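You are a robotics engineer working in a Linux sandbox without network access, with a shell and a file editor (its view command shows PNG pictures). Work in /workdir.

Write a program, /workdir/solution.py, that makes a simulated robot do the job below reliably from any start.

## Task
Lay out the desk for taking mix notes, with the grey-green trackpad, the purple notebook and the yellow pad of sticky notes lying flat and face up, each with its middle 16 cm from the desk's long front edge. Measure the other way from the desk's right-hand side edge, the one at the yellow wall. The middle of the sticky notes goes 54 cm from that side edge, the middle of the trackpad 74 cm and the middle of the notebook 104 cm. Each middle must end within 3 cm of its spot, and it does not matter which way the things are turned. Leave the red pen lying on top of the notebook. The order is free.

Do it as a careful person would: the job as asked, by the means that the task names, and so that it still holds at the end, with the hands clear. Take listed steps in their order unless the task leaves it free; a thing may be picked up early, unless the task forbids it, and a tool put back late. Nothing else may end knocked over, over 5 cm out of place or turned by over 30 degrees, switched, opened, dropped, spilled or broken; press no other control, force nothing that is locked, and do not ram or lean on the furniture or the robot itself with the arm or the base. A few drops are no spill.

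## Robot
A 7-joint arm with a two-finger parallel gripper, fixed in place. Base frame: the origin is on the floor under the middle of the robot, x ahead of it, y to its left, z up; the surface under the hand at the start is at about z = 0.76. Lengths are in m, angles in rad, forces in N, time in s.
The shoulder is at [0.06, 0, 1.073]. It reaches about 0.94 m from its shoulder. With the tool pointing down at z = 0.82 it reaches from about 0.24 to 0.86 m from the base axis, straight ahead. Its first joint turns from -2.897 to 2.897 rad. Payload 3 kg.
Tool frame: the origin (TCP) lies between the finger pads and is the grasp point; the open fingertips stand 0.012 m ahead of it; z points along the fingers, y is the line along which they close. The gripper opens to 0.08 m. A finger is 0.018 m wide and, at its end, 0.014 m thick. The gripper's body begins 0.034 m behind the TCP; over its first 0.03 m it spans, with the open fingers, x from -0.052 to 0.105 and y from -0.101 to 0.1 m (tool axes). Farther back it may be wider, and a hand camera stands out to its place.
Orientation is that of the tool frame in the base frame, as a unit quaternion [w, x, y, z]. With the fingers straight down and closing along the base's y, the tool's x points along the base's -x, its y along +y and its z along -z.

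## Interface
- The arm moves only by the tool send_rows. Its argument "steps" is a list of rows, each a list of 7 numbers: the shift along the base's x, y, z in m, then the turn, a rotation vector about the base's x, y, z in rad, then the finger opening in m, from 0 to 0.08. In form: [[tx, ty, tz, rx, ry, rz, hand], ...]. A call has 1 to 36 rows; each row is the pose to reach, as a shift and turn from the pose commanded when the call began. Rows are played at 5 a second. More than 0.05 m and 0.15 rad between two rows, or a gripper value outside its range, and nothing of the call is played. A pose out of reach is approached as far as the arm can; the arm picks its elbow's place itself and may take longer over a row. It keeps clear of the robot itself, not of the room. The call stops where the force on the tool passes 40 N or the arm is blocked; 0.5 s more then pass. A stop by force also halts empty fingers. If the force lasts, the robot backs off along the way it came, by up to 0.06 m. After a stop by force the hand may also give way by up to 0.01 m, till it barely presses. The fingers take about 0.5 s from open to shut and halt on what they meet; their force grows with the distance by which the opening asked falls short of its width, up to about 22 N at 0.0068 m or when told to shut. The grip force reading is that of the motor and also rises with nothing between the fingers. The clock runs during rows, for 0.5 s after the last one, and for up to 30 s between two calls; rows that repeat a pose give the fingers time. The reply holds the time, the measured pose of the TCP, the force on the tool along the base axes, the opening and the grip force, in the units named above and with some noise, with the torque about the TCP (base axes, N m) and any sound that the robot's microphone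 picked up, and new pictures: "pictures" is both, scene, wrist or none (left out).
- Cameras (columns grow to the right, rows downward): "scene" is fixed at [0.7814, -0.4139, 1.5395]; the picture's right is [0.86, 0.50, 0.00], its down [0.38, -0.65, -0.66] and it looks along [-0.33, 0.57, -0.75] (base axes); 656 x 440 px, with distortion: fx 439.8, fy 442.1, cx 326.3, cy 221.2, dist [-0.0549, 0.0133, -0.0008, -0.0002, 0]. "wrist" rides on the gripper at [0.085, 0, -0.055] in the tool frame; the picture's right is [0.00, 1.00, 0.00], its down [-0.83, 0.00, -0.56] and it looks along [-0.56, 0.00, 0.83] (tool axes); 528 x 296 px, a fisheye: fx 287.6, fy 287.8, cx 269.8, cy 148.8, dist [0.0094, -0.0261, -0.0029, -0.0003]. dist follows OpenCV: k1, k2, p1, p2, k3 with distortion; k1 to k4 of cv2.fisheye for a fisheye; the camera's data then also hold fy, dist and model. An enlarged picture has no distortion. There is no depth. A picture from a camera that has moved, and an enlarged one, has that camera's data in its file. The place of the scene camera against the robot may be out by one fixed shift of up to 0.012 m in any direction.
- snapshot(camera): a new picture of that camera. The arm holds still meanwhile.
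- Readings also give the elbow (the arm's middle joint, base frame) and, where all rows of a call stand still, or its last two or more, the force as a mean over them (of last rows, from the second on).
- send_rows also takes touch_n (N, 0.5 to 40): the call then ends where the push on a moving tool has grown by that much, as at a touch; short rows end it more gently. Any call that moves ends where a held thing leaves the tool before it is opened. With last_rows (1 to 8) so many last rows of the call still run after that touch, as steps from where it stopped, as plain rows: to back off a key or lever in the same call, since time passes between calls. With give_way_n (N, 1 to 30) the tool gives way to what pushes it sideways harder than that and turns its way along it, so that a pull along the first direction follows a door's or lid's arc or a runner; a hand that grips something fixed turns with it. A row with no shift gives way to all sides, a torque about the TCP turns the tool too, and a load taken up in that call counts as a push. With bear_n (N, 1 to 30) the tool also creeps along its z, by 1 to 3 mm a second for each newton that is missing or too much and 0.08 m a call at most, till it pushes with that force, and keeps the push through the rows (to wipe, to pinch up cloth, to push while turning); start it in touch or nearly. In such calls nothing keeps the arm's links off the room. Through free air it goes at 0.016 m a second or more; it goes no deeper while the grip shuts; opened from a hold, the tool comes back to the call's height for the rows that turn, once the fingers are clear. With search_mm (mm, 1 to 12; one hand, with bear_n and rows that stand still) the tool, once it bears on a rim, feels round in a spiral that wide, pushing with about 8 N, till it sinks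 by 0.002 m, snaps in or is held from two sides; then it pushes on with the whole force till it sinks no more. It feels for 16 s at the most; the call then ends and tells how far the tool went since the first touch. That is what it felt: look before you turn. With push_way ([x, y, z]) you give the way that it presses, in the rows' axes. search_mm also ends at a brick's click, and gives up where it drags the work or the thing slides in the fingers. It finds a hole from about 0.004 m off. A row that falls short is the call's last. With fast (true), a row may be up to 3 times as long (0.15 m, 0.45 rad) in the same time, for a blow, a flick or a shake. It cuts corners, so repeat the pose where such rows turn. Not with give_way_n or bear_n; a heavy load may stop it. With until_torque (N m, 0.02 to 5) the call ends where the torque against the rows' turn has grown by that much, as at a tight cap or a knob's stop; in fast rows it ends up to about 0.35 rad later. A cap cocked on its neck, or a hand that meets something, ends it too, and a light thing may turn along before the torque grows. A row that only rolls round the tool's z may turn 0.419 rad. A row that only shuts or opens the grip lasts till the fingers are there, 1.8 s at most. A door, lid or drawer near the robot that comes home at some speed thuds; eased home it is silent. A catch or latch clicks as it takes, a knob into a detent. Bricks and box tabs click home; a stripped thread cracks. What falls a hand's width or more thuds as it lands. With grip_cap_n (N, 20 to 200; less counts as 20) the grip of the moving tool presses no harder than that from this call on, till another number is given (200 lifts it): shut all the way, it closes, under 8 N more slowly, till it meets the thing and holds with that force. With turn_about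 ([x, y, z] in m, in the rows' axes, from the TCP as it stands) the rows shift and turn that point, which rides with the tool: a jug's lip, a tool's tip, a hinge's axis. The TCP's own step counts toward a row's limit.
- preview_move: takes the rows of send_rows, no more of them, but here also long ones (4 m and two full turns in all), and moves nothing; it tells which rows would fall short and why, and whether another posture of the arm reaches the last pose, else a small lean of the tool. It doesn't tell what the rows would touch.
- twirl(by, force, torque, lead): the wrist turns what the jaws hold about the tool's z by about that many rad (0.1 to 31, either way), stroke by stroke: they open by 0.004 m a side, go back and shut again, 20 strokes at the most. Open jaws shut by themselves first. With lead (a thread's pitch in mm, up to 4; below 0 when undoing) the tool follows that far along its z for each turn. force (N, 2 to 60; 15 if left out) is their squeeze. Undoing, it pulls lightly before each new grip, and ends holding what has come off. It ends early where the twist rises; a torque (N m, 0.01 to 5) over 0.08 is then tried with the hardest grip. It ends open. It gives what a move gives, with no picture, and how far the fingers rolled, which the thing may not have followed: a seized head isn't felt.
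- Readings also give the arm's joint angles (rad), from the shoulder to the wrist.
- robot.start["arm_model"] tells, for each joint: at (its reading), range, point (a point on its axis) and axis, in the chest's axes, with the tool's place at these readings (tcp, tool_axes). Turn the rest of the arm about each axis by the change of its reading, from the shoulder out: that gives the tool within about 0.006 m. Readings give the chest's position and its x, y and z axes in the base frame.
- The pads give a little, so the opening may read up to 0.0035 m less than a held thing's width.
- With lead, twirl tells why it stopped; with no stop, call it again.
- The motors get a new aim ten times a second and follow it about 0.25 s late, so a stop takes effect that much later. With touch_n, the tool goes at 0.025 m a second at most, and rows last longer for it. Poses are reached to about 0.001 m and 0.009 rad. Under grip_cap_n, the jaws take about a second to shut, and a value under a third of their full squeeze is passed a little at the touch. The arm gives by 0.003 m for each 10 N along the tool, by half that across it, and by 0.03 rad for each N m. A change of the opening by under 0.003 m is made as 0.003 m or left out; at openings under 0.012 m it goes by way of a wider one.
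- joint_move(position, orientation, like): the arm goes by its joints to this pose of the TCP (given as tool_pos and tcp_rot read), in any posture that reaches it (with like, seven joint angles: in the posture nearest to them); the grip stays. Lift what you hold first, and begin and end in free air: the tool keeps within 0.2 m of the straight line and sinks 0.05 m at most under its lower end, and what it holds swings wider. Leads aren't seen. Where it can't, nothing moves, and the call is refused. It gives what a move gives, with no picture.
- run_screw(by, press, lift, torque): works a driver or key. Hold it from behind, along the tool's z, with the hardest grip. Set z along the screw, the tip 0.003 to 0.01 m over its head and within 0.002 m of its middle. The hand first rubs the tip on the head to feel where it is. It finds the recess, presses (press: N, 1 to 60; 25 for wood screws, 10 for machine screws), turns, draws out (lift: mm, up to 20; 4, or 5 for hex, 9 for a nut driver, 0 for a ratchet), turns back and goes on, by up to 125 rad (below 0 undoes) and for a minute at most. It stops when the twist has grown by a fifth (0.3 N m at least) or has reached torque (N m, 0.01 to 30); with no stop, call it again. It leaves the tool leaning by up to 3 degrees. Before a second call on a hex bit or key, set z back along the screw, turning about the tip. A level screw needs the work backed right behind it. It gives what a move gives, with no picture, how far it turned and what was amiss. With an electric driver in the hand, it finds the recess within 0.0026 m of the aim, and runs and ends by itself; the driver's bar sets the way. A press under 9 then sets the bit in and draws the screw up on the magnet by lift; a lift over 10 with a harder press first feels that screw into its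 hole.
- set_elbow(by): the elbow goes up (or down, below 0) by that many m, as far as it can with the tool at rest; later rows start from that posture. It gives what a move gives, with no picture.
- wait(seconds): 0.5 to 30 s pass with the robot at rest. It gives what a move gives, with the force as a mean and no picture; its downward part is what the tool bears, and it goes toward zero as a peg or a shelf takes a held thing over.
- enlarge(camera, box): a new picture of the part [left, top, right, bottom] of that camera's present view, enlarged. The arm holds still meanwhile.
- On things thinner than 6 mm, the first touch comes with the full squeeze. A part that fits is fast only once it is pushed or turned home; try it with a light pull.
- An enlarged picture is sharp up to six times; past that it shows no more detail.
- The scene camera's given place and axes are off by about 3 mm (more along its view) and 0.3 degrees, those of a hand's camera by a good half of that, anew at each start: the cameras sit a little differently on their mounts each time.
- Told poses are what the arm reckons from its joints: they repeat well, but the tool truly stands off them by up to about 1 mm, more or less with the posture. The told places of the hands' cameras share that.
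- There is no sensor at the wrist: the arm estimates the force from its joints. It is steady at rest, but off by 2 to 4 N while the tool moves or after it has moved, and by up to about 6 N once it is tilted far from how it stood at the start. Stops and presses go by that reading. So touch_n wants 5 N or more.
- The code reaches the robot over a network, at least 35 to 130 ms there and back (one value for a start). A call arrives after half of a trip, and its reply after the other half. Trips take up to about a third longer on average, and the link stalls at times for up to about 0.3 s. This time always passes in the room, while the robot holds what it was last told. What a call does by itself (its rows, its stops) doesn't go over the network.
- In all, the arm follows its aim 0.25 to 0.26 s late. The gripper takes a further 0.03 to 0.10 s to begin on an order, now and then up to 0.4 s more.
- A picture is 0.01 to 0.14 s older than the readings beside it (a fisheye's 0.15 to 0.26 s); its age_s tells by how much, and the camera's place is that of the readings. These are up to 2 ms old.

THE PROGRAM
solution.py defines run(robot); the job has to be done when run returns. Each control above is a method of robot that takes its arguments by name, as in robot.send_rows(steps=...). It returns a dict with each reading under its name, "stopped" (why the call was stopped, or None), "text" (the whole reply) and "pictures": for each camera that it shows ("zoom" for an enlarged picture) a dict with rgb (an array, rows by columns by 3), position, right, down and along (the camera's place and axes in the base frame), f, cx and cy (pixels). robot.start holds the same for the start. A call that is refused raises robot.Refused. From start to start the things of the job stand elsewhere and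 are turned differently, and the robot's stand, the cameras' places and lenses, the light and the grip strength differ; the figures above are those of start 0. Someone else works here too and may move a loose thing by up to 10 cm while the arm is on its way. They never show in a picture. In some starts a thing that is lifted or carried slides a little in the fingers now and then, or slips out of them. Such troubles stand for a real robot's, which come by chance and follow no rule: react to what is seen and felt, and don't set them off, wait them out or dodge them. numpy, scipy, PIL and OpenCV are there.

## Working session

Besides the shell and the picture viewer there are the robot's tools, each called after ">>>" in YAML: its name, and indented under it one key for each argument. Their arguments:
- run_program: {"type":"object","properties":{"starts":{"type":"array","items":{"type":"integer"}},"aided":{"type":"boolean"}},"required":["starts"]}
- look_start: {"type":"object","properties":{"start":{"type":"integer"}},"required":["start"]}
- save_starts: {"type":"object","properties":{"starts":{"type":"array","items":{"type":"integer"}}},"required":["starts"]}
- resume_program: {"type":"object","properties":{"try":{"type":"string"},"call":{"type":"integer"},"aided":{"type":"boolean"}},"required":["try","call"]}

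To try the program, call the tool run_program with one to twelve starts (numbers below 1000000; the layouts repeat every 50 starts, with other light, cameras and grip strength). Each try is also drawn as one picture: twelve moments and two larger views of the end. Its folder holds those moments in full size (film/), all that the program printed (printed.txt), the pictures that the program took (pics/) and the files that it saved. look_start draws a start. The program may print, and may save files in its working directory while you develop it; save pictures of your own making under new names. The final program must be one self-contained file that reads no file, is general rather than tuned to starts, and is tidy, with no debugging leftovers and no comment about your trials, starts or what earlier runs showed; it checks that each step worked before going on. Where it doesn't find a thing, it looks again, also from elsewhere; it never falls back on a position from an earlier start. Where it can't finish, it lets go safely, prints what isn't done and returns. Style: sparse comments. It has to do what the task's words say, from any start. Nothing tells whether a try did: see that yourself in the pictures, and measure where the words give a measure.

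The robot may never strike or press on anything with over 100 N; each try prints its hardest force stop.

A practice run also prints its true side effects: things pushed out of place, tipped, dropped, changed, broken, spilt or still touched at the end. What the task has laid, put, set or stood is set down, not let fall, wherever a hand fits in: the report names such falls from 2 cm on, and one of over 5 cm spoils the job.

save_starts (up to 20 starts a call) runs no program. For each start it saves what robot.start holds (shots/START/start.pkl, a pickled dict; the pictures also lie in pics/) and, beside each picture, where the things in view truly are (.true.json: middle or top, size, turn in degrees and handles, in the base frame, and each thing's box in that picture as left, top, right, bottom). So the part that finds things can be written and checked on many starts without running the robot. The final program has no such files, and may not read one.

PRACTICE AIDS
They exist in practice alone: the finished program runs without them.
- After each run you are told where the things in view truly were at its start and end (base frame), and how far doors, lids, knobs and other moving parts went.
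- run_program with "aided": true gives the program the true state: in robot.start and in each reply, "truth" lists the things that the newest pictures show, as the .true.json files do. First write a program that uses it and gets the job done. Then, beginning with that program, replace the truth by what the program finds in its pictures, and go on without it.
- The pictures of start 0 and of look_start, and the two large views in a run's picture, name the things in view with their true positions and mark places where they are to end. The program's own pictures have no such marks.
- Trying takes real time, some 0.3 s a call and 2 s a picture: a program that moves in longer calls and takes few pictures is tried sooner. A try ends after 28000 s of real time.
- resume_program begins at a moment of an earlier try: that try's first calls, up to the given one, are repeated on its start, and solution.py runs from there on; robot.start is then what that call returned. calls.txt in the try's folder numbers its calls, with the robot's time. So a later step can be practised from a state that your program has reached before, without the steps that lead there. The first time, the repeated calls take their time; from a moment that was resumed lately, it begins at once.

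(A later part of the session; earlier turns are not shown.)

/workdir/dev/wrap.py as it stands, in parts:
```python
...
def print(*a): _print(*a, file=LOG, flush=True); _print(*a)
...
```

>>> run_program:
  starts: [35,36,37,38,39,40,41,42,43,44]

```text
start 35: the program ran to its end; ended at 227 s after 131 calls; force stops 0; side effects: none; picture: runs/038_start35/film.png
truly, at the start (base frame, m): trackpad middle [0.788, 0.115, 0.765], turned -90.0 degrees; desk front top [0.52, 0.37, 0.76], turned -90.0 degrees; notebook middle [0.586, 0.493, 0.766], turned -90.0 degrees; pen middle [0.549, 0.249, 0.765], turned -123.0 degrees; sticky notes middle [0.595, -0.132, 0.765], turned -50.0 degrees; main click button middle [0.707, -0.017, 0.776], slid to -0.0 (shut 0.0, open 0.001); menu click button middle [0.71, -0.079, 0.776], slid to -0.0 (shut 0.0, open 0.001); trackball ball middle [0.753, -0.045, 0.795], turned -90.0 degrees; trackball middle [0.748, -0.048, 0.776], turned -88.0 degrees; trackpad click plate middle [0.786, 0.115, 0.768], slid to -0.0 (shut 0.0, open 0.001); keypad enter key middle [0.738, 0.213, 0.767], slid to -0.0 (shut 0.0, open 0.001); keypad full-stop key middle [0.738, 0.231, 0.767], slid to -0.0 (shut 0.0, open 0.001); keypad tab key middle [0.756, 0.213, 0.767], slid to -0.0 (shut 0.0, open 0.001); keypad three key middle [0.756, 0.231, 0.767], slid to -0.0 (shut 0.0, open 0.001); keypad zero key middle [0.738, 0.258, 0.767], slid to -0.0 (shut 0.0, open 0.001); keypad equals key middle [0.775, 0.213, 0.768], slid to -0.0 (shut 0.0, open 0.001)
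truly, at the end (base frame, m): trackpad middle [0.523, 0.118, 0.765], turned -109.0 degrees; desk front top [0.52, 0.37, 0.76], turned -90.0 degrees; notebook middle [0.517, 0.422, 0.766], turned -90.0 degrees; pen middle [0.524, 0.423, 0.777], turned 180.0 degrees; sticky notes middle [0.52, -0.077, 0.765], turned -50.0 degrees; menu click button middle [0.71, -0.079, 0.776], slid to -0.0 (shut 0.0, open 0.001); main click button middle [0.707, -0.017, 0.776], slid to -0.0 (shut 0.0, open 0.001); trackpad click plate middle [0.521, 0.119, 0.768], slid to -0.0 (shut 0.0, open 0.001); trackball ball middle [0.753, -0.045, 0.795], turned -90.0 degrees; trackball middle [0.748, -0.048, 0.776], turned -88.0 degrees; cassette middle [0.56, -0.34, 0.766], turned -102.0 degrees; cassette middle [0.44, -0.33, 0.766], turned -83.0 degrees; backup drive middle [0.7, -0.375, 0.765], turned -82.0 degrees; treble b key middle [0.893, 0.065, 0.817], turned to -0.0 degrees (shut 0.0, open 3.0); highest c key middle [0.902, 0.044, 0.817], turned to -0.0 degrees (shut 0.0, open 3.0); treble a key middle [0.892, 0.089, 0.817], turned to -0.0 degrees (shut 0.0, open 3.0)
truly, parts that move: main click button slides from 0 (shut) to 1 (open) mm: -0 at the start, -0 to -0 on the way, -0 at the end; menu click button slides from 0 (shut) to 1 (open) mm: -0 at the start, -0 to -0 on the way, -0 at the end; trackpad click plate slides from 0 (shut) to 1 (open) mm: -0 at the start, -0 to -0 on the way, -0 at the end; keypad enter key slides from 0 (shut) to 1 (open) mm: -0 at the start, -0 to -0 on the way, -0 at the end; keypad full-stop key slides from 0 (shut) to 1 (open) mm: -0 at the start, -0 to -0 on the way, -0 at the end; keypad tab key slides from 0 (shut) to 1 (open) mm: -0 at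 the start, -0 to -0 on the way, -0 at the end; keypad three key slides from 0 (shut) to 1 (open) mm: -0 at the start, -0 to -0 on the way, -0 at the end; keypad zero key slides from 0 (shut) to 1 (open) mm: -0 at the start, -0 to -0 on the way, -0 at the end
The desk is laid out.

start 36: the program ran to its end; ended at 239 s after 133 calls; force stops 0; side effects: none; picture: runs/038_start36/film.png
truly, at the start (base frame, m): trackpad middle [0.603, -0.511, 0.765], turned -135.0 degrees; desk front top [0.594, -0.141, 0.76], turned -135.0 degrees; notebook middle [0.815, 0.009, 0.766], turned -135.0 degrees; pen middle [0.496, -0.142, 0.765], turned -69.0 degrees; sticky notes middle [0.32, -0.542, 0.765], turned -134.0 degrees; main click button middle [0.452, -0.547, 0.776], slid to -0.0 (shut 0.0, open 0.001); menu click button middle [0.411, -0.593, 0.776], slid to -0.0 (shut 0.0, open 0.001); trackball ball middle [0.465, -0.599, 0.795], turned -135.0 degrees; trackball middle [0.46, -0.598, 0.776], turned -133.0 degrees; cassette middle [0.042, -0.58, 0.766], turned -128.0 degrees; cassette middle [0.12, -0.672, 0.766], turned -147.0 degrees; trackpad click plate middle [0.602, -0.51, 0.768], slid to -0.0 (shut 0.0, open 0.001); keypad enter key middle [0.637, -0.407, 0.767], slid to -0.0 (shut 0.0, open 0.001); keypad full-stop key middle [0.65, -0.394, 0.767], slid to -0.0 (shut 0.0, open 0.001); keypad tab key middle [0.65, -0.42, 0.767], slid to -0.0 (shut 0.0, open 0.001); keypad three key middle [0.663, -0.407, 0.767], slid to -0.0 (shut 0.0, open 0.001)
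truly, at the end (base frame, m): trackpad middle [0.421, -0.316, 0.765], turned -156.0 degrees; desk front top [0.594, -0.141, 0.76], turned -135.0 degrees; notebook middle [0.641, -0.092, 0.766], turned -135.0 degrees; pen middle [0.633, -0.097, 0.777], turned -45.0 degrees; sticky notes middle [0.283, -0.454, 0.765], turned -133.0 degrees; menu click button middle [0.411, -0.593, 0.776], slid to -0.0 (shut 0.0, open 0.001); main click button middle [0.452, -0.547, 0.776], slid to -0.0 (shut 0.0, open 0.001); trackpad click plate middle [0.42, -0.314, 0.768], slid to -0.0 (shut 0.0, open 0.001); trackball ball middle [0.465, -0.599, 0.795], turned -135.0 degrees; trackball middle [0.46, -0.598, 0.776], turned -133.0 degrees; cassette middle [0.12, -0.672, 0.766], turned -147.0 degrees; cassette middle [0.042, -0.58, 0.766], turned -128.0 degrees; backup drive middle [0.194, -0.795, 0.765], turned -127.0 degrees; treble b key middle [0.642, -0.621, 0.817], turned to -0.0 degrees (shut 0.0, open 3.0); highest c key middle [0.633, -0.642, 0.817], turned to -0.0 degrees (shut 0.0, open 3.0); keypad enter key middle [0.652, -0.383, 0.767], slid to -0.0 (shut 0.0, open 0.001)
truly, parts that move: main click button slides from 0 (shut) to 1 (open) mm: -0 at the start, -0 to -0 on the way, -0 at the end; menu click button slides from 0 (shut) to 1 (open) mm: -0 at the start, -0 to -0 on the way, -0 at the end; trackpad click plate slides from 0 (shut) to 1 (open) mm: -0 at the start, -0 to -0 on the way, -0 at the end; keypad enter key slides from 0 (shut) to 1 (open) mm: -0 at the start, -0 to -0 on the way, -0 at the end; keypad full-stop key slides from 0 (shut) to 1 (open) mm: -0 at the start, -0 to -0 on the way, -0 at the end; keypad tab key slides from 0 (shut) to 1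 (open) mm: -0 at the start, -0 to -0 on the way, -0 at the end; keypad three key slides from 0 (shut) to 1 (open) mm: -0 at the start, -0 to -0 on the way, -0 at the end; copy button slides from 0 (shut) to 2 (open) mm: -0 at the start, -0 to -0 on the way, -0 at the end
The desk is laid out.

start 37: the program ran to its end; ended at 240 s after 133 calls; force stops 0; side effects: none; picture: runs/038_start37/film.png
truly, at the start (base frame, m): trackpad middle [0.788, 0.115, 0.765], turned -90.0 degrees; desk front top [0.52, 0.37, 0.76], turned -90.0 degrees; notebook middle [0.597, 0.604, 0.766], turned -90.0 degrees; pen middle [0.411, 0.131, 0.765], turned -49.0 degrees; sticky notes middle [0.61, -0.13, 0.765], turned -90.0 degrees; second alt key middle [0.736, 0.401, 0.767], slid to -0.0 (shut 0.0, open 0.001); menu key middle [0.736, 0.378, 0.767], slid to -0.0 (shut 0.0, open 0.001); second control key middle [0.736, 0.353, 0.767], slid to -0.0 (shut 0.0, open 0.001)
truly, at the end (base frame, m): trackpad middle [0.523, 0.124, 0.765], turned -112.0 degrees; desk front top [0.52, 0.37, 0.76], turned -90.0 degrees; notebook middle [0.52, 0.422, 0.766], turned -90.0 degrees; pen middle [0.519, 0.419, 0.778], turned 0.0 degrees; sticky notes middle [0.518, -0.075, 0.765], turned -90.0 degrees; menu click button middle [0.71, -0.079, 0.776], slid to -0.0 (shut 0.0, open 0.001); main click button middle [0.707, -0.017, 0.776], slid to -0.0 (shut 0.0, open 0.001); trackpad click plate middle [0.521, 0.124, 0.768], slid to -0.0 (shut 0.0, open 0.001); trackball ball middle [0.753, -0.045, 0.795], turned -90.0 degrees; trackball middle [0.748, -0.048, 0.776], turned -88.0 degrees; cassette middle [0.56, -0.34, 0.766], turned -102.0 degrees; cassette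 middle [0.44, -0.33, 0.766], turned -83.0 degrees; backup drive middle [0.7, -0.375, 0.765], turned -82.0 degrees; treble b key middle [0.893, 0.065, 0.817], turned to -0.0 degrees (shut 0.0, open 3.0); highest c key middle [0.902, 0.044, 0.817], turned to -0.0 degrees (shut 0.0, open 3.0); treble a key middle [0.892, 0.089, 0.817], turned to -0.0 degrees (shut 0.0, open 3.0)
truly, parts that move: second alt key slides from 0 (shut) to 1 (open) mm: -0 at the start, -0 to -0 on the way, -0 at the end; menu key slides from 0 (shut) to 1 (open) mm: -0 at the start, -0 to -0 on the way, -0 at the end; second control key slides from 0 (shut) to 1 (open) mm: -0 at the start, -0 to -0 on the way, -0 at the end; tape rewind key slides from 0 (shut) to 3 (open) mm: -0 at the start, -0 to -0 on the way, -0 at the end; cassette lid turns from 0 (shut) to 100 (open) degrees: 0.3 at the start, 0.3 to 0.3 on the way, 0.3 at the end; menu click button slides from 0 (shut) to 1 (open) mm: -0 at the start, -0 to -0 on the way, -0 at the end; treble e key turns from 0 (shut) to 3 (open) degrees: -0 at the start, -0 to -0 on the way, -0 at the end; treble d key turns from 0 (shut) to 3 (open) degrees: -0 at the start, -0 to -0 on the way, -0 at the end
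The desk is laid out.

start 38: the program ran to its end; ended at 155 s after 102 calls; force stops 0; side effects: none; picture: runs/038_start38/film.png
truly, at the start (base frame, m): trackpad middle [0.594, 0.136, 0.765], turned -90.0 degrees; desk front top [0.47, 0.32, 0.76], turned -90.0 degrees; notebook middle [0.499, 0.446, 0.766], turned -90.0 degrees; pen middle [0.371, 0.275, 0.765], turned 89.0 degrees; sticky notes middle [0.53, -0.179, 0.765], turned -132.0 degrees; trackpad click plate middle [0.592, 0.136, 0.768], slid to -0.0 (shut 0.0, open 0.001); down arrow key middle [0.687, 0.258, 0.767], slid to -0.0 (shut 0.0, open 0.001); right arrow key middle [0.687, 0.24, 0.767], slid to -0.0 (shut 0.0, open 0.001); left arrow key middle [0.687, 0.276, 0.767], slid to -0.0 (shut 0.0, open 0.001); keypad zero key middle [0.688, 0.208, 0.767], slid to -0.0 (shut 0.0, open 0.001); second control key middle [0.686, 0.303, 0.767], slid to -0.0 (shut 0.0, open 0.001); menu key middle [0.686, 0.328, 0.767], slid to -0.0 (shut 0.0, open 0.001); keypad full-stop key middle [0.688, 0.181, 0.767], slid to -0.0 (shut 0.0, open 0.001); keypad enter key middle [0.688, 0.162, 0.767], slid to -0.0 (shut 0.0, open 0.001); second alt key middle [0.686, 0.351, 0.767], slid to -0.0 (shut 0.0, open 0.001); up arrow key middle [0.705, 0.258, 0.767], slid to -0.0 (shut 0.0, open 0.001)
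truly, at the end (base frame, m): trackpad middle [0.464, 0.071, 0.765], turned -91.0 degrees; desk front top [0.47, 0.32, 0.76], turned -90.0 degrees; notebook middle [0.468, 0.369, 0.766], turned -90.0 degrees; pen middle [0.47, 0.365, 0.778], turned -1.0 degrees; sticky notes middle [0.469, -0.132, 0.765], turned -130.0 degrees; menu click button middle [0.66, -0.129, 0.776], slid to -0.0 (shut 0.0, open 0.001); main click button middle [0.657, -0.067, 0.776], slid to -0.0 (shut 0.0, open 0.001); trackpad click plate middle [0.462, 0.071, 0.768], slid to -0.0 (shut 0.0, open 0.001); trackball ball middle [0.703, -0.095, 0.795], turned -90.0 degrees; trackball middle [0.698, -0.098, 0.776], turned -88.0 degrees; cassette middle [0.51, -0.39, 0.766], turned -102.0 degrees; cassette middle [0.39, -0.38, 0.766], turned -83.0 degrees; backup drive middle [0.65, -0.425, 0.765], turned -82.0 degrees; keypad enter key middle [0.688, 0.162, 0.767], slid to -0.0 (shut 0.0, open 0.001); treble b key middle [0.843, 0.015, 0.817], turned to -0.0 degrees (shut 0.0, open 3.0); highest c key middle [0.852, -0.006, 0.817], turned to -0.0 degrees (shut 0.0, open 3.0)
truly, parts that move: trackpad click plate slides from 0 (shut) to 1 (open) mm: -0 at the start, -0 to -0 on the way, -0 at the end; down arrow key slides from 0 (shut) to 1 (open) mm: -0 at the start, -0 to -0 on the way, -0 at the end; right arrow key slides from 0 (shut) to 1 (open) mm: -0 at the start, -0 to -0 on the way, -0 at the end; left arrow key slides from 0 (shut) to 1 (open) mm: -0 at the start, -0 to -0 on the way, -0 at the end; keypad zero key slides from 0 (shut) to 1 (open) mm: -0 at the start, -0 to -0 on the way, -0 at the end; second control key slides from 0 (shut) to 1 (open) mm: -0 at the start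, -0 to -0 on the way, -0 at the end; menu key slides from 0 (shut) to 1 (open) mm: -0 at the start, -0 to -0 on the way, -0 at the end; keypad full-stop key slides from 0 (shut) to 1 (open) mm: -0 at the start, -0 to -0 on the way, -0 at the end
Sticky notes: someone may have moved the sticky notes.
The desk is laid out.

start 39: the program ran to its end; ended at 228 s after 132 calls; force stops 0; side effects: none; picture: runs/038_start39/film.png
truly, at the start (base frame, m): trackpad middle [0.838, 0.115, 0.765], turned -90.0 degrees; desk front top [0.57, 0.37, 0.76], turned -90.0 degrees; notebook middle [0.629, 0.544, 0.766], turned -90.0 degrees; pen middle [0.49, 0.247, 0.765], turned 120.0 degrees; sticky notes middle [0.64, -0.066, 0.765], turned -53.0 degrees; keypad zero key middle [0.788, 0.258, 0.767], slid to -0.0 (shut 0.0, open 0.001); right arrow key middle [0.787, 0.29, 0.767], slid to -0.0 (shut 0.0, open 0.001); keypad full-stop key middle [0.788, 0.231, 0.767], slid to -0.0 (shut 0.0, open 0.001); down arrow key middle [0.787, 0.308, 0.767], slid to -0.0 (shut 0.0, open 0.001); keypad enter key middle [0.788, 0.213, 0.767], slid to -0.0 (shut 0.0, open 0.001); left arrow key middle [0.787, 0.326, 0.767], slid to -0.0 (shut 0.0, open 0.001); second control key middle [0.786, 0.354, 0.767], slid to -0.0 (shut 0.0, open 0.001); menu key middle [0.786, 0.379, 0.767], slid to -0.0 (shut 0.0, open 0.001); keypad one key middle [0.806, 0.267, 0.767], slid to -0.0 (shut 0.0, open 0.001); keypad two key middle [0.806, 0.249, 0.767], slid to -0.0 (shut 0.0, open 0.001); keypad three key middle [0.806, 0.231, 0.767], slid to -0.0 (shut 0.0, open 0.001)
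truly, at the end (base frame, m): trackpad middle [0.569, 0.122, 0.765], turned -112.0 degrees; desk front top [0.57, 0.37, 0.76], turned -90.0 degrees; notebook middle [0.567, 0.425, 0.766], turned -90.0 degrees; pen middle [0.567, 0.42, 0.778], turned 180.0 degrees; sticky notes middle [0.568, -0.077, 0.765], turned -53.0 degrees; menu click button middle [0.76, -0.079, 0.776], slid to -0.0 (shut 0.0, open 0.001); main click button middle [0.757, -0.017, 0.776], slid to -0.0 (shut 0.0, open 0.001); trackpad click plate middle [0.567, 0.123, 0.768], slid to -0.0 (shut 0.0, open 0.001); trackball ball middle [0.803, -0.045, 0.795], turned -90.0 degrees; trackball middle [0.798, -0.048, 0.776], turned -88.0 degrees; cassette middle [0.49, -0.33, 0.766], turned -83.0 degrees; cassette middle [0.61, -0.34, 0.766], turned -102.0 degrees; backup drive middle [0.75, -0.375, 0.765], turned -82.0 degrees; treble b key middle [0.943, 0.065, 0.817], turned to -0.0 degrees (shut 0.0, open 3.0); highest c key middle [0.952, 0.044, 0.817], turned to -0.0 degrees (shut 0.0, open 3.0); keypad enter key middle [0.783, 0.24, 0.767], slid to -0.0 (shut 0.0, open 0.001)
truly, parts that move: keypad zero key slides from 0 (shut) to 1 (open) mm: -0 at the start, -0 to -0 on the way, -0 at the end; right arrow key slides from 0 (shut) to 1 (open) mm: -0 at the start, -0 to -0 on the way, -0 at the end; keypad full-stop key slides from 0 (shut) to 1 (open) mm: -0 at the start, -0 to -0 on the way, -0 at the end; down arrow key slides from 0 (shut) to 1 (open) mm: -0 at the start, -0 to -0 on the way, -0 at the end; keypad enter key slides from 0 (shut) to 1 (open) mm: -0 at the start, -0 to -0 on the way, -0 at the end; left arrow key slides from 0 (shut) to 1 (open) mm: -0 at the start, -0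 to -0 on the way, -0 at the end; second control key slides from 0 (shut) to 1 (open) mm: -0 at the start, -0 to -0 on the way, -0 at the end; menu key slides from 0 (shut) to 1 (open) mm: -0 at the start, -0 to -0 on the way, -0 at the end
The desk is laid out.

start 40: the program ran to its end; ended at 251 s after 145 calls; force stops 0; side effects: none; picture: runs/038_start40/film.png
truly, at the start (base frame, m): trackpad middle [0.788, 0.115, 0.765], turned -90.0 degrees; desk front top [0.52, 0.37, 0.76], turned -90.0 degrees; notebook middle [0.542, 0.547, 0.766], turned -90.0 degrees; pen middle [0.524, 0.296, 0.765], turned -5.0 degrees; sticky notes middle [0.61, -0.13, 0.765], turned -90.0 degrees
truly, at the end (base frame, m): trackpad middle [0.52, 0.118, 0.765], turned -108.0 degrees; desk front top [0.52, 0.37, 0.76], turned -90.0 degrees; notebook middle [0.517, 0.427, 0.766], turned -90.0 degrees; pen middle [0.516, 0.424, 0.778], turned 0.0 degrees; sticky notes middle [0.519, -0.079, 0.765], turned -90.0 degrees; menu click button middle [0.71, -0.079, 0.776], slid to -0.0 (shut 0.0, open 0.001); main click button middle [0.706, -0.017, 0.776], slid to -0.0 (shut 0.0, open 0.001); trackpad click plate middle [0.518, 0.118, 0.768], slid to -0.0 (shut 0.0, open 0.001); trackball ball middle [0.753, -0.045, 0.795], turned -90.0 degrees; trackball middle [0.748, -0.048, 0.776], turned -87.0 degrees; cassette middle [0.56, -0.34, 0.766], turned -102.0 degrees; cassette middle [0.44, -0.33, 0.766], turned -83.0 degrees; backup drive middle [0.7, -0.375, 0.765], turned -82.0 degrees; treble b key middle [0.893, 0.065, 0.817], turned to -0.0 degrees (shut 0.0, open 3.0); highest c key middle [0.902, 0.044, 0.817], turned to -0.0 degrees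 (shut 0.0, open 3.0); treble a key middle [0.893, 0.089, 0.817], turned to -0.0 degrees (shut 0.0, open 3.0)
truly, parts that move: tape rewind key slides from 0 (shut) to 3 (open) mm: -0 at the start, -0 to -0 on the way, -0 at the end; cassette lid turns from 0 (shut) to 100 (open) degrees: 0.3 at the start, 0.3 to 0.3 on the way, 0.3 at the end; copy button slides from 0 (shut) to 2 (open) mm: -0 at the start, -0 to -0 on the way, -0 at the end; treble e key turns from 0 (shut) to 3 (open) degrees: -0 at the start, -0 to -0 on the way, -0 at the end; treble d key turns from 0 (shut) to 3 (open) degrees: -0 at the start, -0 to -0 on the way, -0 at the end; treble f key turns from 0 (shut) to 3 (open) degrees: -0 at the start, -0 to -0 on the way, -0 at the end; keypad enter key slides from 0 (shut) to 1 (open) mm: -0 at the start, -0 to -0 on the way, -0 at the end; treble c key turns from 0 (shut) to 3 (open) degrees: -0 at the start, -0 to -0 on the way, -0 at the end
Trackpad: the push was stopped.
The desk is laid out.

start 41: the program ran to its end; ended at 248 s after 147 calls; force stops 0; side effects: none; picture: runs/038_start41/film.png
truly, at the start (base frame, m): trackpad middle [0.738, 0.115, 0.765], turned -90.0 degrees; desk front top [0.47, 0.37, 0.76], turned -90.0 degrees; notebook middle [0.459, 0.545, 0.766], turned -90.0 degrees; pen middle [0.401, 0.359, 0.765], turned 0.0 degrees; sticky notes middle [0.56, -0.13, 0.765], turned -90.0 degrees; main click button middle [0.657, -0.017, 0.776], slid to -0.0 (shut 0.0, open 0.001); keypad enter key middle [0.688, 0.212, 0.767], slid to -0.0 (shut 0.0, open 0.001); keypad full-stop key middle [0.688, 0.231, 0.767], slid to -0.0 (shut 0.0, open 0.001); keypad tab key middle [0.706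, 0.213, 0.767], slid to -0.0 (shut 0.0, open 0.001); keypad zero key middle [0.688, 0.258, 0.767], slid to -0.0 (shut 0.0, open 0.001); keypad three key middle [0.706, 0.231, 0.767], slid to -0.0 (shut 0.0, open 0.001); trackball ball middle [0.703, -0.045, 0.795], turned -90.0 degrees; trackpad click plate middle [0.736, 0.115, 0.768], slid to -0.0 (shut 0.0, open 0.001); menu click button middle [0.66, -0.079, 0.776], slid to -0.0 (shut 0.0, open 0.001); keypad two key middle [0.706, 0.249, 0.767], slid to -0.0 (shut 0.0, open 0.001); keypad equals key middle [0.725, 0.213, 0.768], slid to -0.0 (shut 0.0, open 0.001)
truly, at the end (base frame, m): trackpad middle [0.468, 0.128, 0.765], turned -115.0 degrees; desk front top [0.47, 0.37, 0.76], turned -90.0 degrees; notebook middle [0.469, 0.431, 0.766], turned -90.0 degrees; pen middle [0.467, 0.424, 0.778], turned 0.0 degrees; sticky notes middle [0.467, -0.067, 0.765], turned -90.0 degrees; menu click button middle [0.661, -0.08, 0.776], slid to -0.0 (shut 0.0, open 0.001); main click button middle [0.659, -0.019, 0.776], slid to -0.0 (shut 0.0, open 0.001); trackpad click plate middle [0.466, 0.128, 0.768], slid to -0.0 (shut 0.0, open 0.001); trackball ball middle [0.705, -0.047, 0.795], turned -92.0 degrees; trackball middle [0.7, -0.05, 0.776], turned -89.0 degrees; cassette middle [0.39, -0.33, 0.766], turned -83.0 degrees; cassette middle [0.51, -0.34, 0.766], turned -102.0 degrees; backup drive middle [0.65, -0.375, 0.765], turned -82.0 degrees; treble b key middle [0.843, 0.065, 0.817], turned to -0.0 degrees (shut 0.0, open 3.0); highest c key middle [0.852, 0.044, 0.817], turned to -0.0 degrees (shut 0.0, open 3.0); keypad enter key middle [0.684, 0.237, 0.767], slid to -0.0 (shut 0.0, open 0.001)
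truly, parts that move: main click button slides from 0 (shut) to 1 (open) mm: -0 at the start, -0 to -0 on the way, -0 at the end; keypad enter key slides from 0 (shut) to 1 (open) mm: -0 at the start, -0 to -0 on the way, -0 at the end; keypad full-stop key slides from 0 (shut) to 1 (open) mm: -0 at the start, -0 to -0 on the way, -0 at the end; keypad tab key slides from 0 (shut) to 1 (open) mm: -0 at the start, -0 to -0 on the way, -0 at the end; keypad zero key slides from 0 (shut) to 1 (open) mm: -0 at the start, -0 to -0 on the way, -0 at the end; keypad three key slides from 0 (shut) to 1 (open) mm: -0 at the start, -0 to -0 on the way, -0 at the end; trackpad click plate slides from 0 (shut) to 1 (open) mm: -0 at the start, -0 to -0 on the way, -0 at the end; menu click button slides from 0 (shut) to 1 (open) mm: -0 at the start, -0 to -0 on the way, -0 at the end
The desk is laid out.

start 42: the program ran to its end; ended at 263 s after 155 calls; force stops 0; side effects: none; picture: runs/038_start42/film.png
truly, at the start (base frame, m): trackpad middle [0.738, 0.065, 0.765], turned -90.0 degrees; desk front top [0.47, 0.32, 0.76], turned -90.0 degrees; notebook middle [0.484, 0.551, 0.766], turned -90.0 degrees; pen middle [0.549, 0.248, 0.765], turned -123.0 degrees; sticky notes middle [0.555, -0.148, 0.765], turned 89.0 degrees; second control key middle [0.686, 0.303, 0.767], slid to -0.0 (shut 0.0, open 0.001); menu key middle [0.686, 0.328, 0.767], slid to -0.0 (shut 0.0, open 0.001); left arrow key middle [0.687, 0.276, 0.767], slid to -0.0 (shut 0.0, open 0.001); second alt key middle [0.686, 0.351, 0.767], slid to -0.0 (shut 0.0, open 0.001); down arrow key middle [0.687, 0.258, 0.767], slid to -0.0 (shut 0.0, open 0.001); right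 arrow key middle [0.687, 0.24, 0.767], slid to -0.0 (shut 0.0, open 0.001); second shift key middle [0.704, 0.315, 0.767], slid to -0.0 (shut 0.0, open 0.001); keypad zero key middle [0.688, 0.208, 0.767], slid to -0.0 (shut 0.0, open 0.001); slash key middle [0.704, 0.349, 0.767], slid to -0.0 (shut 0.0, open 0.001); up arrow key middle [0.705, 0.258, 0.767], slid to -0.0 (shut 0.0, open 0.001); full-stop key middle [0.704, 0.367, 0.767], slid to -0.0 (shut 0.0, open 0.001)
truly, at the end (base frame, m): trackpad middle [0.471, 0.076, 0.765], turned -110.0 degrees; desk front top [0.47, 0.32, 0.76], turned -90.0 degrees; notebook middle [0.474, 0.379, 0.766], turned -90.0 degrees; pen middle [0.477, 0.378, 0.778], turned 180.0 degrees; sticky notes middle [0.469, -0.123, 0.765], turned 89.0 degrees; menu click button middle [0.66, -0.129, 0.776], slid to -0.0 (shut 0.0, open 0.001); main click button middle [0.657, -0.067, 0.776], slid to -0.0 (shut 0.0, open 0.001); trackpad click plate middle [0.469, 0.076, 0.768], slid to -0.0 (shut 0.0, open 0.001); trackball ball middle [0.703, -0.095, 0.795], turned -90.0 degrees; trackball middle [0.698, -0.098, 0.776], turned -88.0 degrees; cassette middle [0.39, -0.38, 0.766], turned -83.0 degrees; cassette middle [0.51, -0.39, 0.766], turned -102.0 degrees; backup drive middle [0.65, -0.425, 0.765], turned -82.0 degrees; treble b key middle [0.843, 0.015, 0.817], turned to -0.0 degrees (shut 0.0, open 3.0); highest c key middle [0.852, -0.006, 0.817], turned to -0.0 degrees (shut 0.0, open 3.0); keypad enter key middle [0.683, 0.19, 0.767], slid to -0.0 (shut 0.0, open 0.001)
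truly, parts that move: second control key slides from 0 (shut) to 1 (open) mm: -0 at the start, -0 to -0 on the way, -0 at the end; menu key slides from 0 (shut) to 1 (open) mm: -0 at the start, -0 to -0 on the way, -0 at the end; left arrow key slides from 0 (shut) to 1 (open) mm: -0 at the start, -0 to -0 on the way, -0 at the end; second alt key slides from 0 (shut) to 1 (open) mm: -0 at the start, -0 to -0 on the way, -0 at the end; down arrow key slides from 0 (shut) to 1 (open) mm: -0 at the start, -0 to -0 on the way, -0 at the end; right arrow key slides from 0 (shut) to 1 (open) mm: -0 at the start, -0 to -0 on the way, -0 at the end; second shift key slides from 0 (shut) to 1 (open) mm: -0 at the start, -0 to -0 on the way, -0 at the end; keypad zero key slides from 0 (shut) to 1 (open) mm: -0 at the start, -0 to -0 on the way, -0 at the end
Trackpad: someone may have moved the sticky notes.
The desk is laid out.

start 43: the program ran to its end; ended at 229 s after 131 calls; force stops 0; side effects: none; picture: runs/038_start43/film.png
truly, at the start (base frame, m): trackpad middle [0.788, 0.065, 0.765], turned -90.0 degrees; desk front top [0.52, 0.32, 0.76], turned -90.0 degrees; notebook middle [0.512, 0.482, 0.766], turned -90.0 degrees; pen middle [0.508, 0.139, 0.765], turned -25.0 degrees; sticky notes middle [0.598, -0.107, 0.765], turned 60.0 degrees; keypad zero key middle [0.738, 0.208, 0.767], slid to -0.0 (shut 0.0, open 0.001); keypad full-stop key middle [0.738, 0.181, 0.767], slid to -0.0 (shut 0.0, open 0.001); keypad enter key middle [0.738, 0.162, 0.767], slid to -0.0 (shut 0.0, open 0.001); right arrow key middle [0.737, 0.24, 0.767], slid to -0.0 (shut 0.0, open 0.001); down arrow key middle [0.737, 0.258, 0.767], slid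 to -0.0 (shut 0.0, open 0.001); left arrow key middle [0.737, 0.276, 0.767], slid to -0.0 (shut 0.0, open 0.001); keypad two key middle [0.756, 0.199, 0.767], slid to -0.0 (shut 0.0, open 0.001); keypad three key middle [0.756, 0.181, 0.767], slid to -0.0 (shut 0.0, open 0.001); keypad one key middle [0.756, 0.217, 0.767], slid to -0.0 (shut 0.0, open 0.001); keypad tab key middle [0.756, 0.163, 0.767], slid to -0.0 (shut 0.0, open 0.001); second control key middle [0.736, 0.303, 0.767], slid to -0.0 (shut 0.0, open 0.001)
truly, at the end (base frame, m): trackpad middle [0.522, 0.071, 0.765], turned -110.0 degrees; desk front top [0.52, 0.32, 0.76], turned -90.0 degrees; notebook middle [0.52, 0.371, 0.766], turned -90.0 degrees; pen middle [0.52, 0.367, 0.778], turned 0.0 degrees; sticky notes middle [0.519, -0.129, 0.765], turned 60.0 degrees; menu click button middle [0.71, -0.129, 0.776], slid to -0.0 (shut 0.0, open 0.001); main click button middle [0.707, -0.067, 0.776], slid to -0.0 (shut 0.0, open 0.001); trackpad click plate middle [0.52, 0.071, 0.768], slid to -0.0 (shut 0.0, open 0.001); trackball ball middle [0.753, -0.095, 0.795], turned -90.0 degrees; trackball middle [0.748, -0.098, 0.776], turned -88.0 degrees; cassette middle [0.56, -0.39, 0.766], turned -102.0 degrees; cassette middle [0.44, -0.38, 0.766], turned -83.0 degrees; backup drive middle [0.7, -0.425, 0.765], turned -82.0 degrees; treble b key middle [0.893, 0.015, 0.817], turned to -0.0 degrees (shut 0.0, open 3.0); highest c key middle [0.902, -0.006, 0.817], turned to -0.0 degrees (shut 0.0, open 3.0); treble a key middle [0.892, 0.039, 0.817], turned to -0.0 degrees (shut 0.0, open 3.0)
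truly, parts that move: keypad zero key slides from 0 (shut) to 1 (open) mm: -0 at the start, -0 to -0 on the way, -0 at the end; keypad full-stop key slides from 0 (shut) to 1 (open) mm: -0 at the start, -0 to -0 on the way, -0 at the end; keypad enter key slides from 0 (shut) to 1 (open) mm: -0 at the start, -0 to -0 on the way, -0 at the end; right arrow key slides from 0 (shut) to 1 (open) mm: -0 at the start, -0 to -0 on the way, -0 at the end; down arrow key slides from 0 (shut) to 1 (open) mm: -0 at the start, -0 to -0 on the way, -0 at the end; left arrow key slides from 0 (shut) to 1 (open) mm: -0 at the start, -0 to -0 on the way, -0 at the end; keypad two key slides from 0 (shut) to 1 (open) mm: -0 at the start, -0 to -0 on the way, -0 at the end; keypad three key slides from 0 (shut) to 1 (open) mm: -0 at the start, -0 to -0 on the way, -0 at the end
The desk is laid out.

start 44: the program ran to its end; ended at 229 s after 139 calls; force stops 0; side effects: none; picture: runs/038_start44/film.png
truly, at the start (base frame, m): trackpad middle [0.571, 0.257, 0.765], turned -90.0 degrees; desk front top [0.47, 0.37, 0.76], turned -90.0 degrees; notebook middle [0.499, 0.688, 0.766], turned -90.0 degrees; pen middle [0.363, 0.442, 0.765], turned 10.0 degrees; sticky notes middle [0.507, -0.146, 0.765], turned 146.0 degrees; trackpad click plate middle [0.569, 0.257, 0.768], slid to -0.0 (shut 0.0, open 0.001); keypad enter key middle [0.688, 0.212, 0.767], slid to -0.0 (shut 0.0, open 0.001); keypad full-stop key middle [0.688, 0.231, 0.767], slid to -0.0 (shut 0.0, open 0.001); keypad zero key middle [0.688, 0.258, 0.767], slid to -0.0 (shut 0.0, open 0.001); keypad tab key middle [0.706, 0.213, 0.767], slid to -0.0 (shut 0.0, open 0.001); keypad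 three key middle [0.706, 0.231, 0.767], slid to -0.0 (shut 0.0, open 0.001); main click button middle [0.657, -0.017, 0.776], slid to -0.0 (shut 0.0, open 0.001); right arrow key middle [0.687, 0.29, 0.767], slid to -0.0 (shut 0.0, open 0.001); keypad two key middle [0.706, 0.249, 0.767], slid to -0.0 (shut 0.0, open 0.001); keypad one key middle [0.706, 0.267, 0.767], slid to -0.0 (shut 0.0, open 0.001); down arrow key middle [0.687, 0.308, 0.767], slid to -0.0 (shut 0.0, open 0.001)
truly, at the end (base frame, m): trackpad middle [0.471, 0.123, 0.765], turned -86.0 degrees; desk front top [0.47, 0.37, 0.76], turned -90.0 degrees; notebook middle [0.47, 0.423, 0.766], turned -90.0 degrees; pen middle [0.47, 0.419, 0.778], turned 0.0 degrees; sticky notes middle [0.471, -0.073, 0.765], turned 146.0 degrees; menu click button middle [0.66, -0.079, 0.776], slid to -0.0 (shut 0.0, open 0.001); main click button middle [0.657, -0.017, 0.776], slid to -0.0 (shut 0.0, open 0.001); trackpad click plate middle [0.469, 0.123, 0.768], slid to -0.0 (shut 0.0, open 0.001); trackball ball middle [0.703, -0.045, 0.795], turned -90.0 degrees; trackball middle [0.698, -0.048, 0.776], turned -88.0 degrees; cassette middle [0.51, -0.34, 0.766], turned -102.0 degrees; cassette middle [0.39, -0.33, 0.766], turned -83.0 degrees; backup drive middle [0.65, -0.375, 0.765], turned -82.0 degrees; keypad enter key middle [0.688, 0.212, 0.767], slid to -0.0 (shut 0.0, open 0.001); treble b key middle [0.843, 0.065, 0.817], turned to -0.0 degrees (shut 0.0, open 3.0); keypad tab key middle [0.706, 0.213, 0.767], slid to -0.0 (shut 0.0, open 0.001)
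truly, parts that move: trackpad click plate slides from 0 (shut) to 1 (open) mm: -0 at the start, -0 to -0 on the way, -0 at the end; keypad enter key slides from 0 (shut) to 1 (open) mm: -0 at the start, -0 to -0 on the way, -0 at the end; keypad full-stop key slides from 0 (shut) to 1 (open) mm: -0 at the start, -0 to -0 on the way, -0 at the end; keypad zero key slides from 0 (shut) to 1 (open) mm: -0 at the start, -0 to -0 on the way, -0 at the end; keypad tab key slides from 0 (shut) to 1 (open) mm: -0 at the start, -0 to -0 on the way, -0 at the end; keypad three key slides from 0 (shut) to 1 (open) mm: -0 at the start, -0 to -0 on the way, -0 at the end; main click button slides from 0 (shut) to 1 (open) mm: -0 at the start, -0 to -0 on the way, -0 at the end; right arrow key slides from 0 (shut) to 1 (open) mm: -0 at the start, -0 to -0 on the way, -0 at the end
The desk is laid out.
```

```bash
cd /workdir && python - <<'E'
import numpy as np
R={35:((.52,.37),-90,(.523,.118),(.517,.422),(.524,.423),(.52,-.077)),
36:((.594,-.141),-135,(.421,-.316),(.641,-.092),(.633,-.097),(.283,-.454)),
37:((.52,.37),-90,(.523,.124),(.52,.422),(.519,.419),(.518,-.075)),
38:((.47,.32),-90,(.464,.071),(.468,.369),(.47,.365),(.469,-.132)),
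39:((.57,.37),-90,(.569,.122),(.567,.425),(.567,.42),(.568,-.077)),
40:((.52,.37),-90,(.52,.118),(.517,.427),(.516,.424),(.519,-.079)),
41:((.47,.37),-90,(.468,.128),(.469,.431),(.467,.424),(.467,-.067)),
42:((.47,.32),-90,(.471,.076),(.474,.379),(.477,.378),(.469,-.123)),
43:((.52,.32),-90,(.522,.071),(.52,.371),(.52,.367),(.519,-.129)),
44:((.47,.37),-90,(.471,.123),(.47,.423),(.47,.419),(.471,-.073))}
for s,(d,y,t,n,p,k) in R.items():
    e=-np.array([np.cos(np.radians(y)),np.sin(np.radians(y))]); d=np.array(d); f=lambda a,o:round(1000*np.linalg.norm(np.array(a)-d-o*e))
    print(s,'trackpad',f(t,-.25),'notebook',f(n,.05),'sticky',f(k,-.45),'pen-notebook',round(1000*np.linalg.norm(np.subtract(p,n))))
E
```

```text
35 trackpad 4 notebook 4 sticky 3 pen-notebook 7
36 trackpad 4 notebook 18 sticky 9 pen-notebook 9
37 trackpad 5 notebook 2 sticky 5 pen-notebook 3
38 trackpad 6 notebook 2 sticky 2 pen-notebook 4
39 trackpad 2 notebook 6 sticky 4 pen-notebook 5
40 trackpad 2 notebook 8 sticky 1 pen-notebook 3
41 trackpad 8 notebook 11 sticky 13 pen-notebook 7
42 trackpad 6 notebook 10 sticky 7 pen-notebook 3
43 trackpad 2 notebook 1 sticky 1 pen-notebook 4
44 trackpad 3 notebook 3 sticky 7 pen-notebook 4
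```

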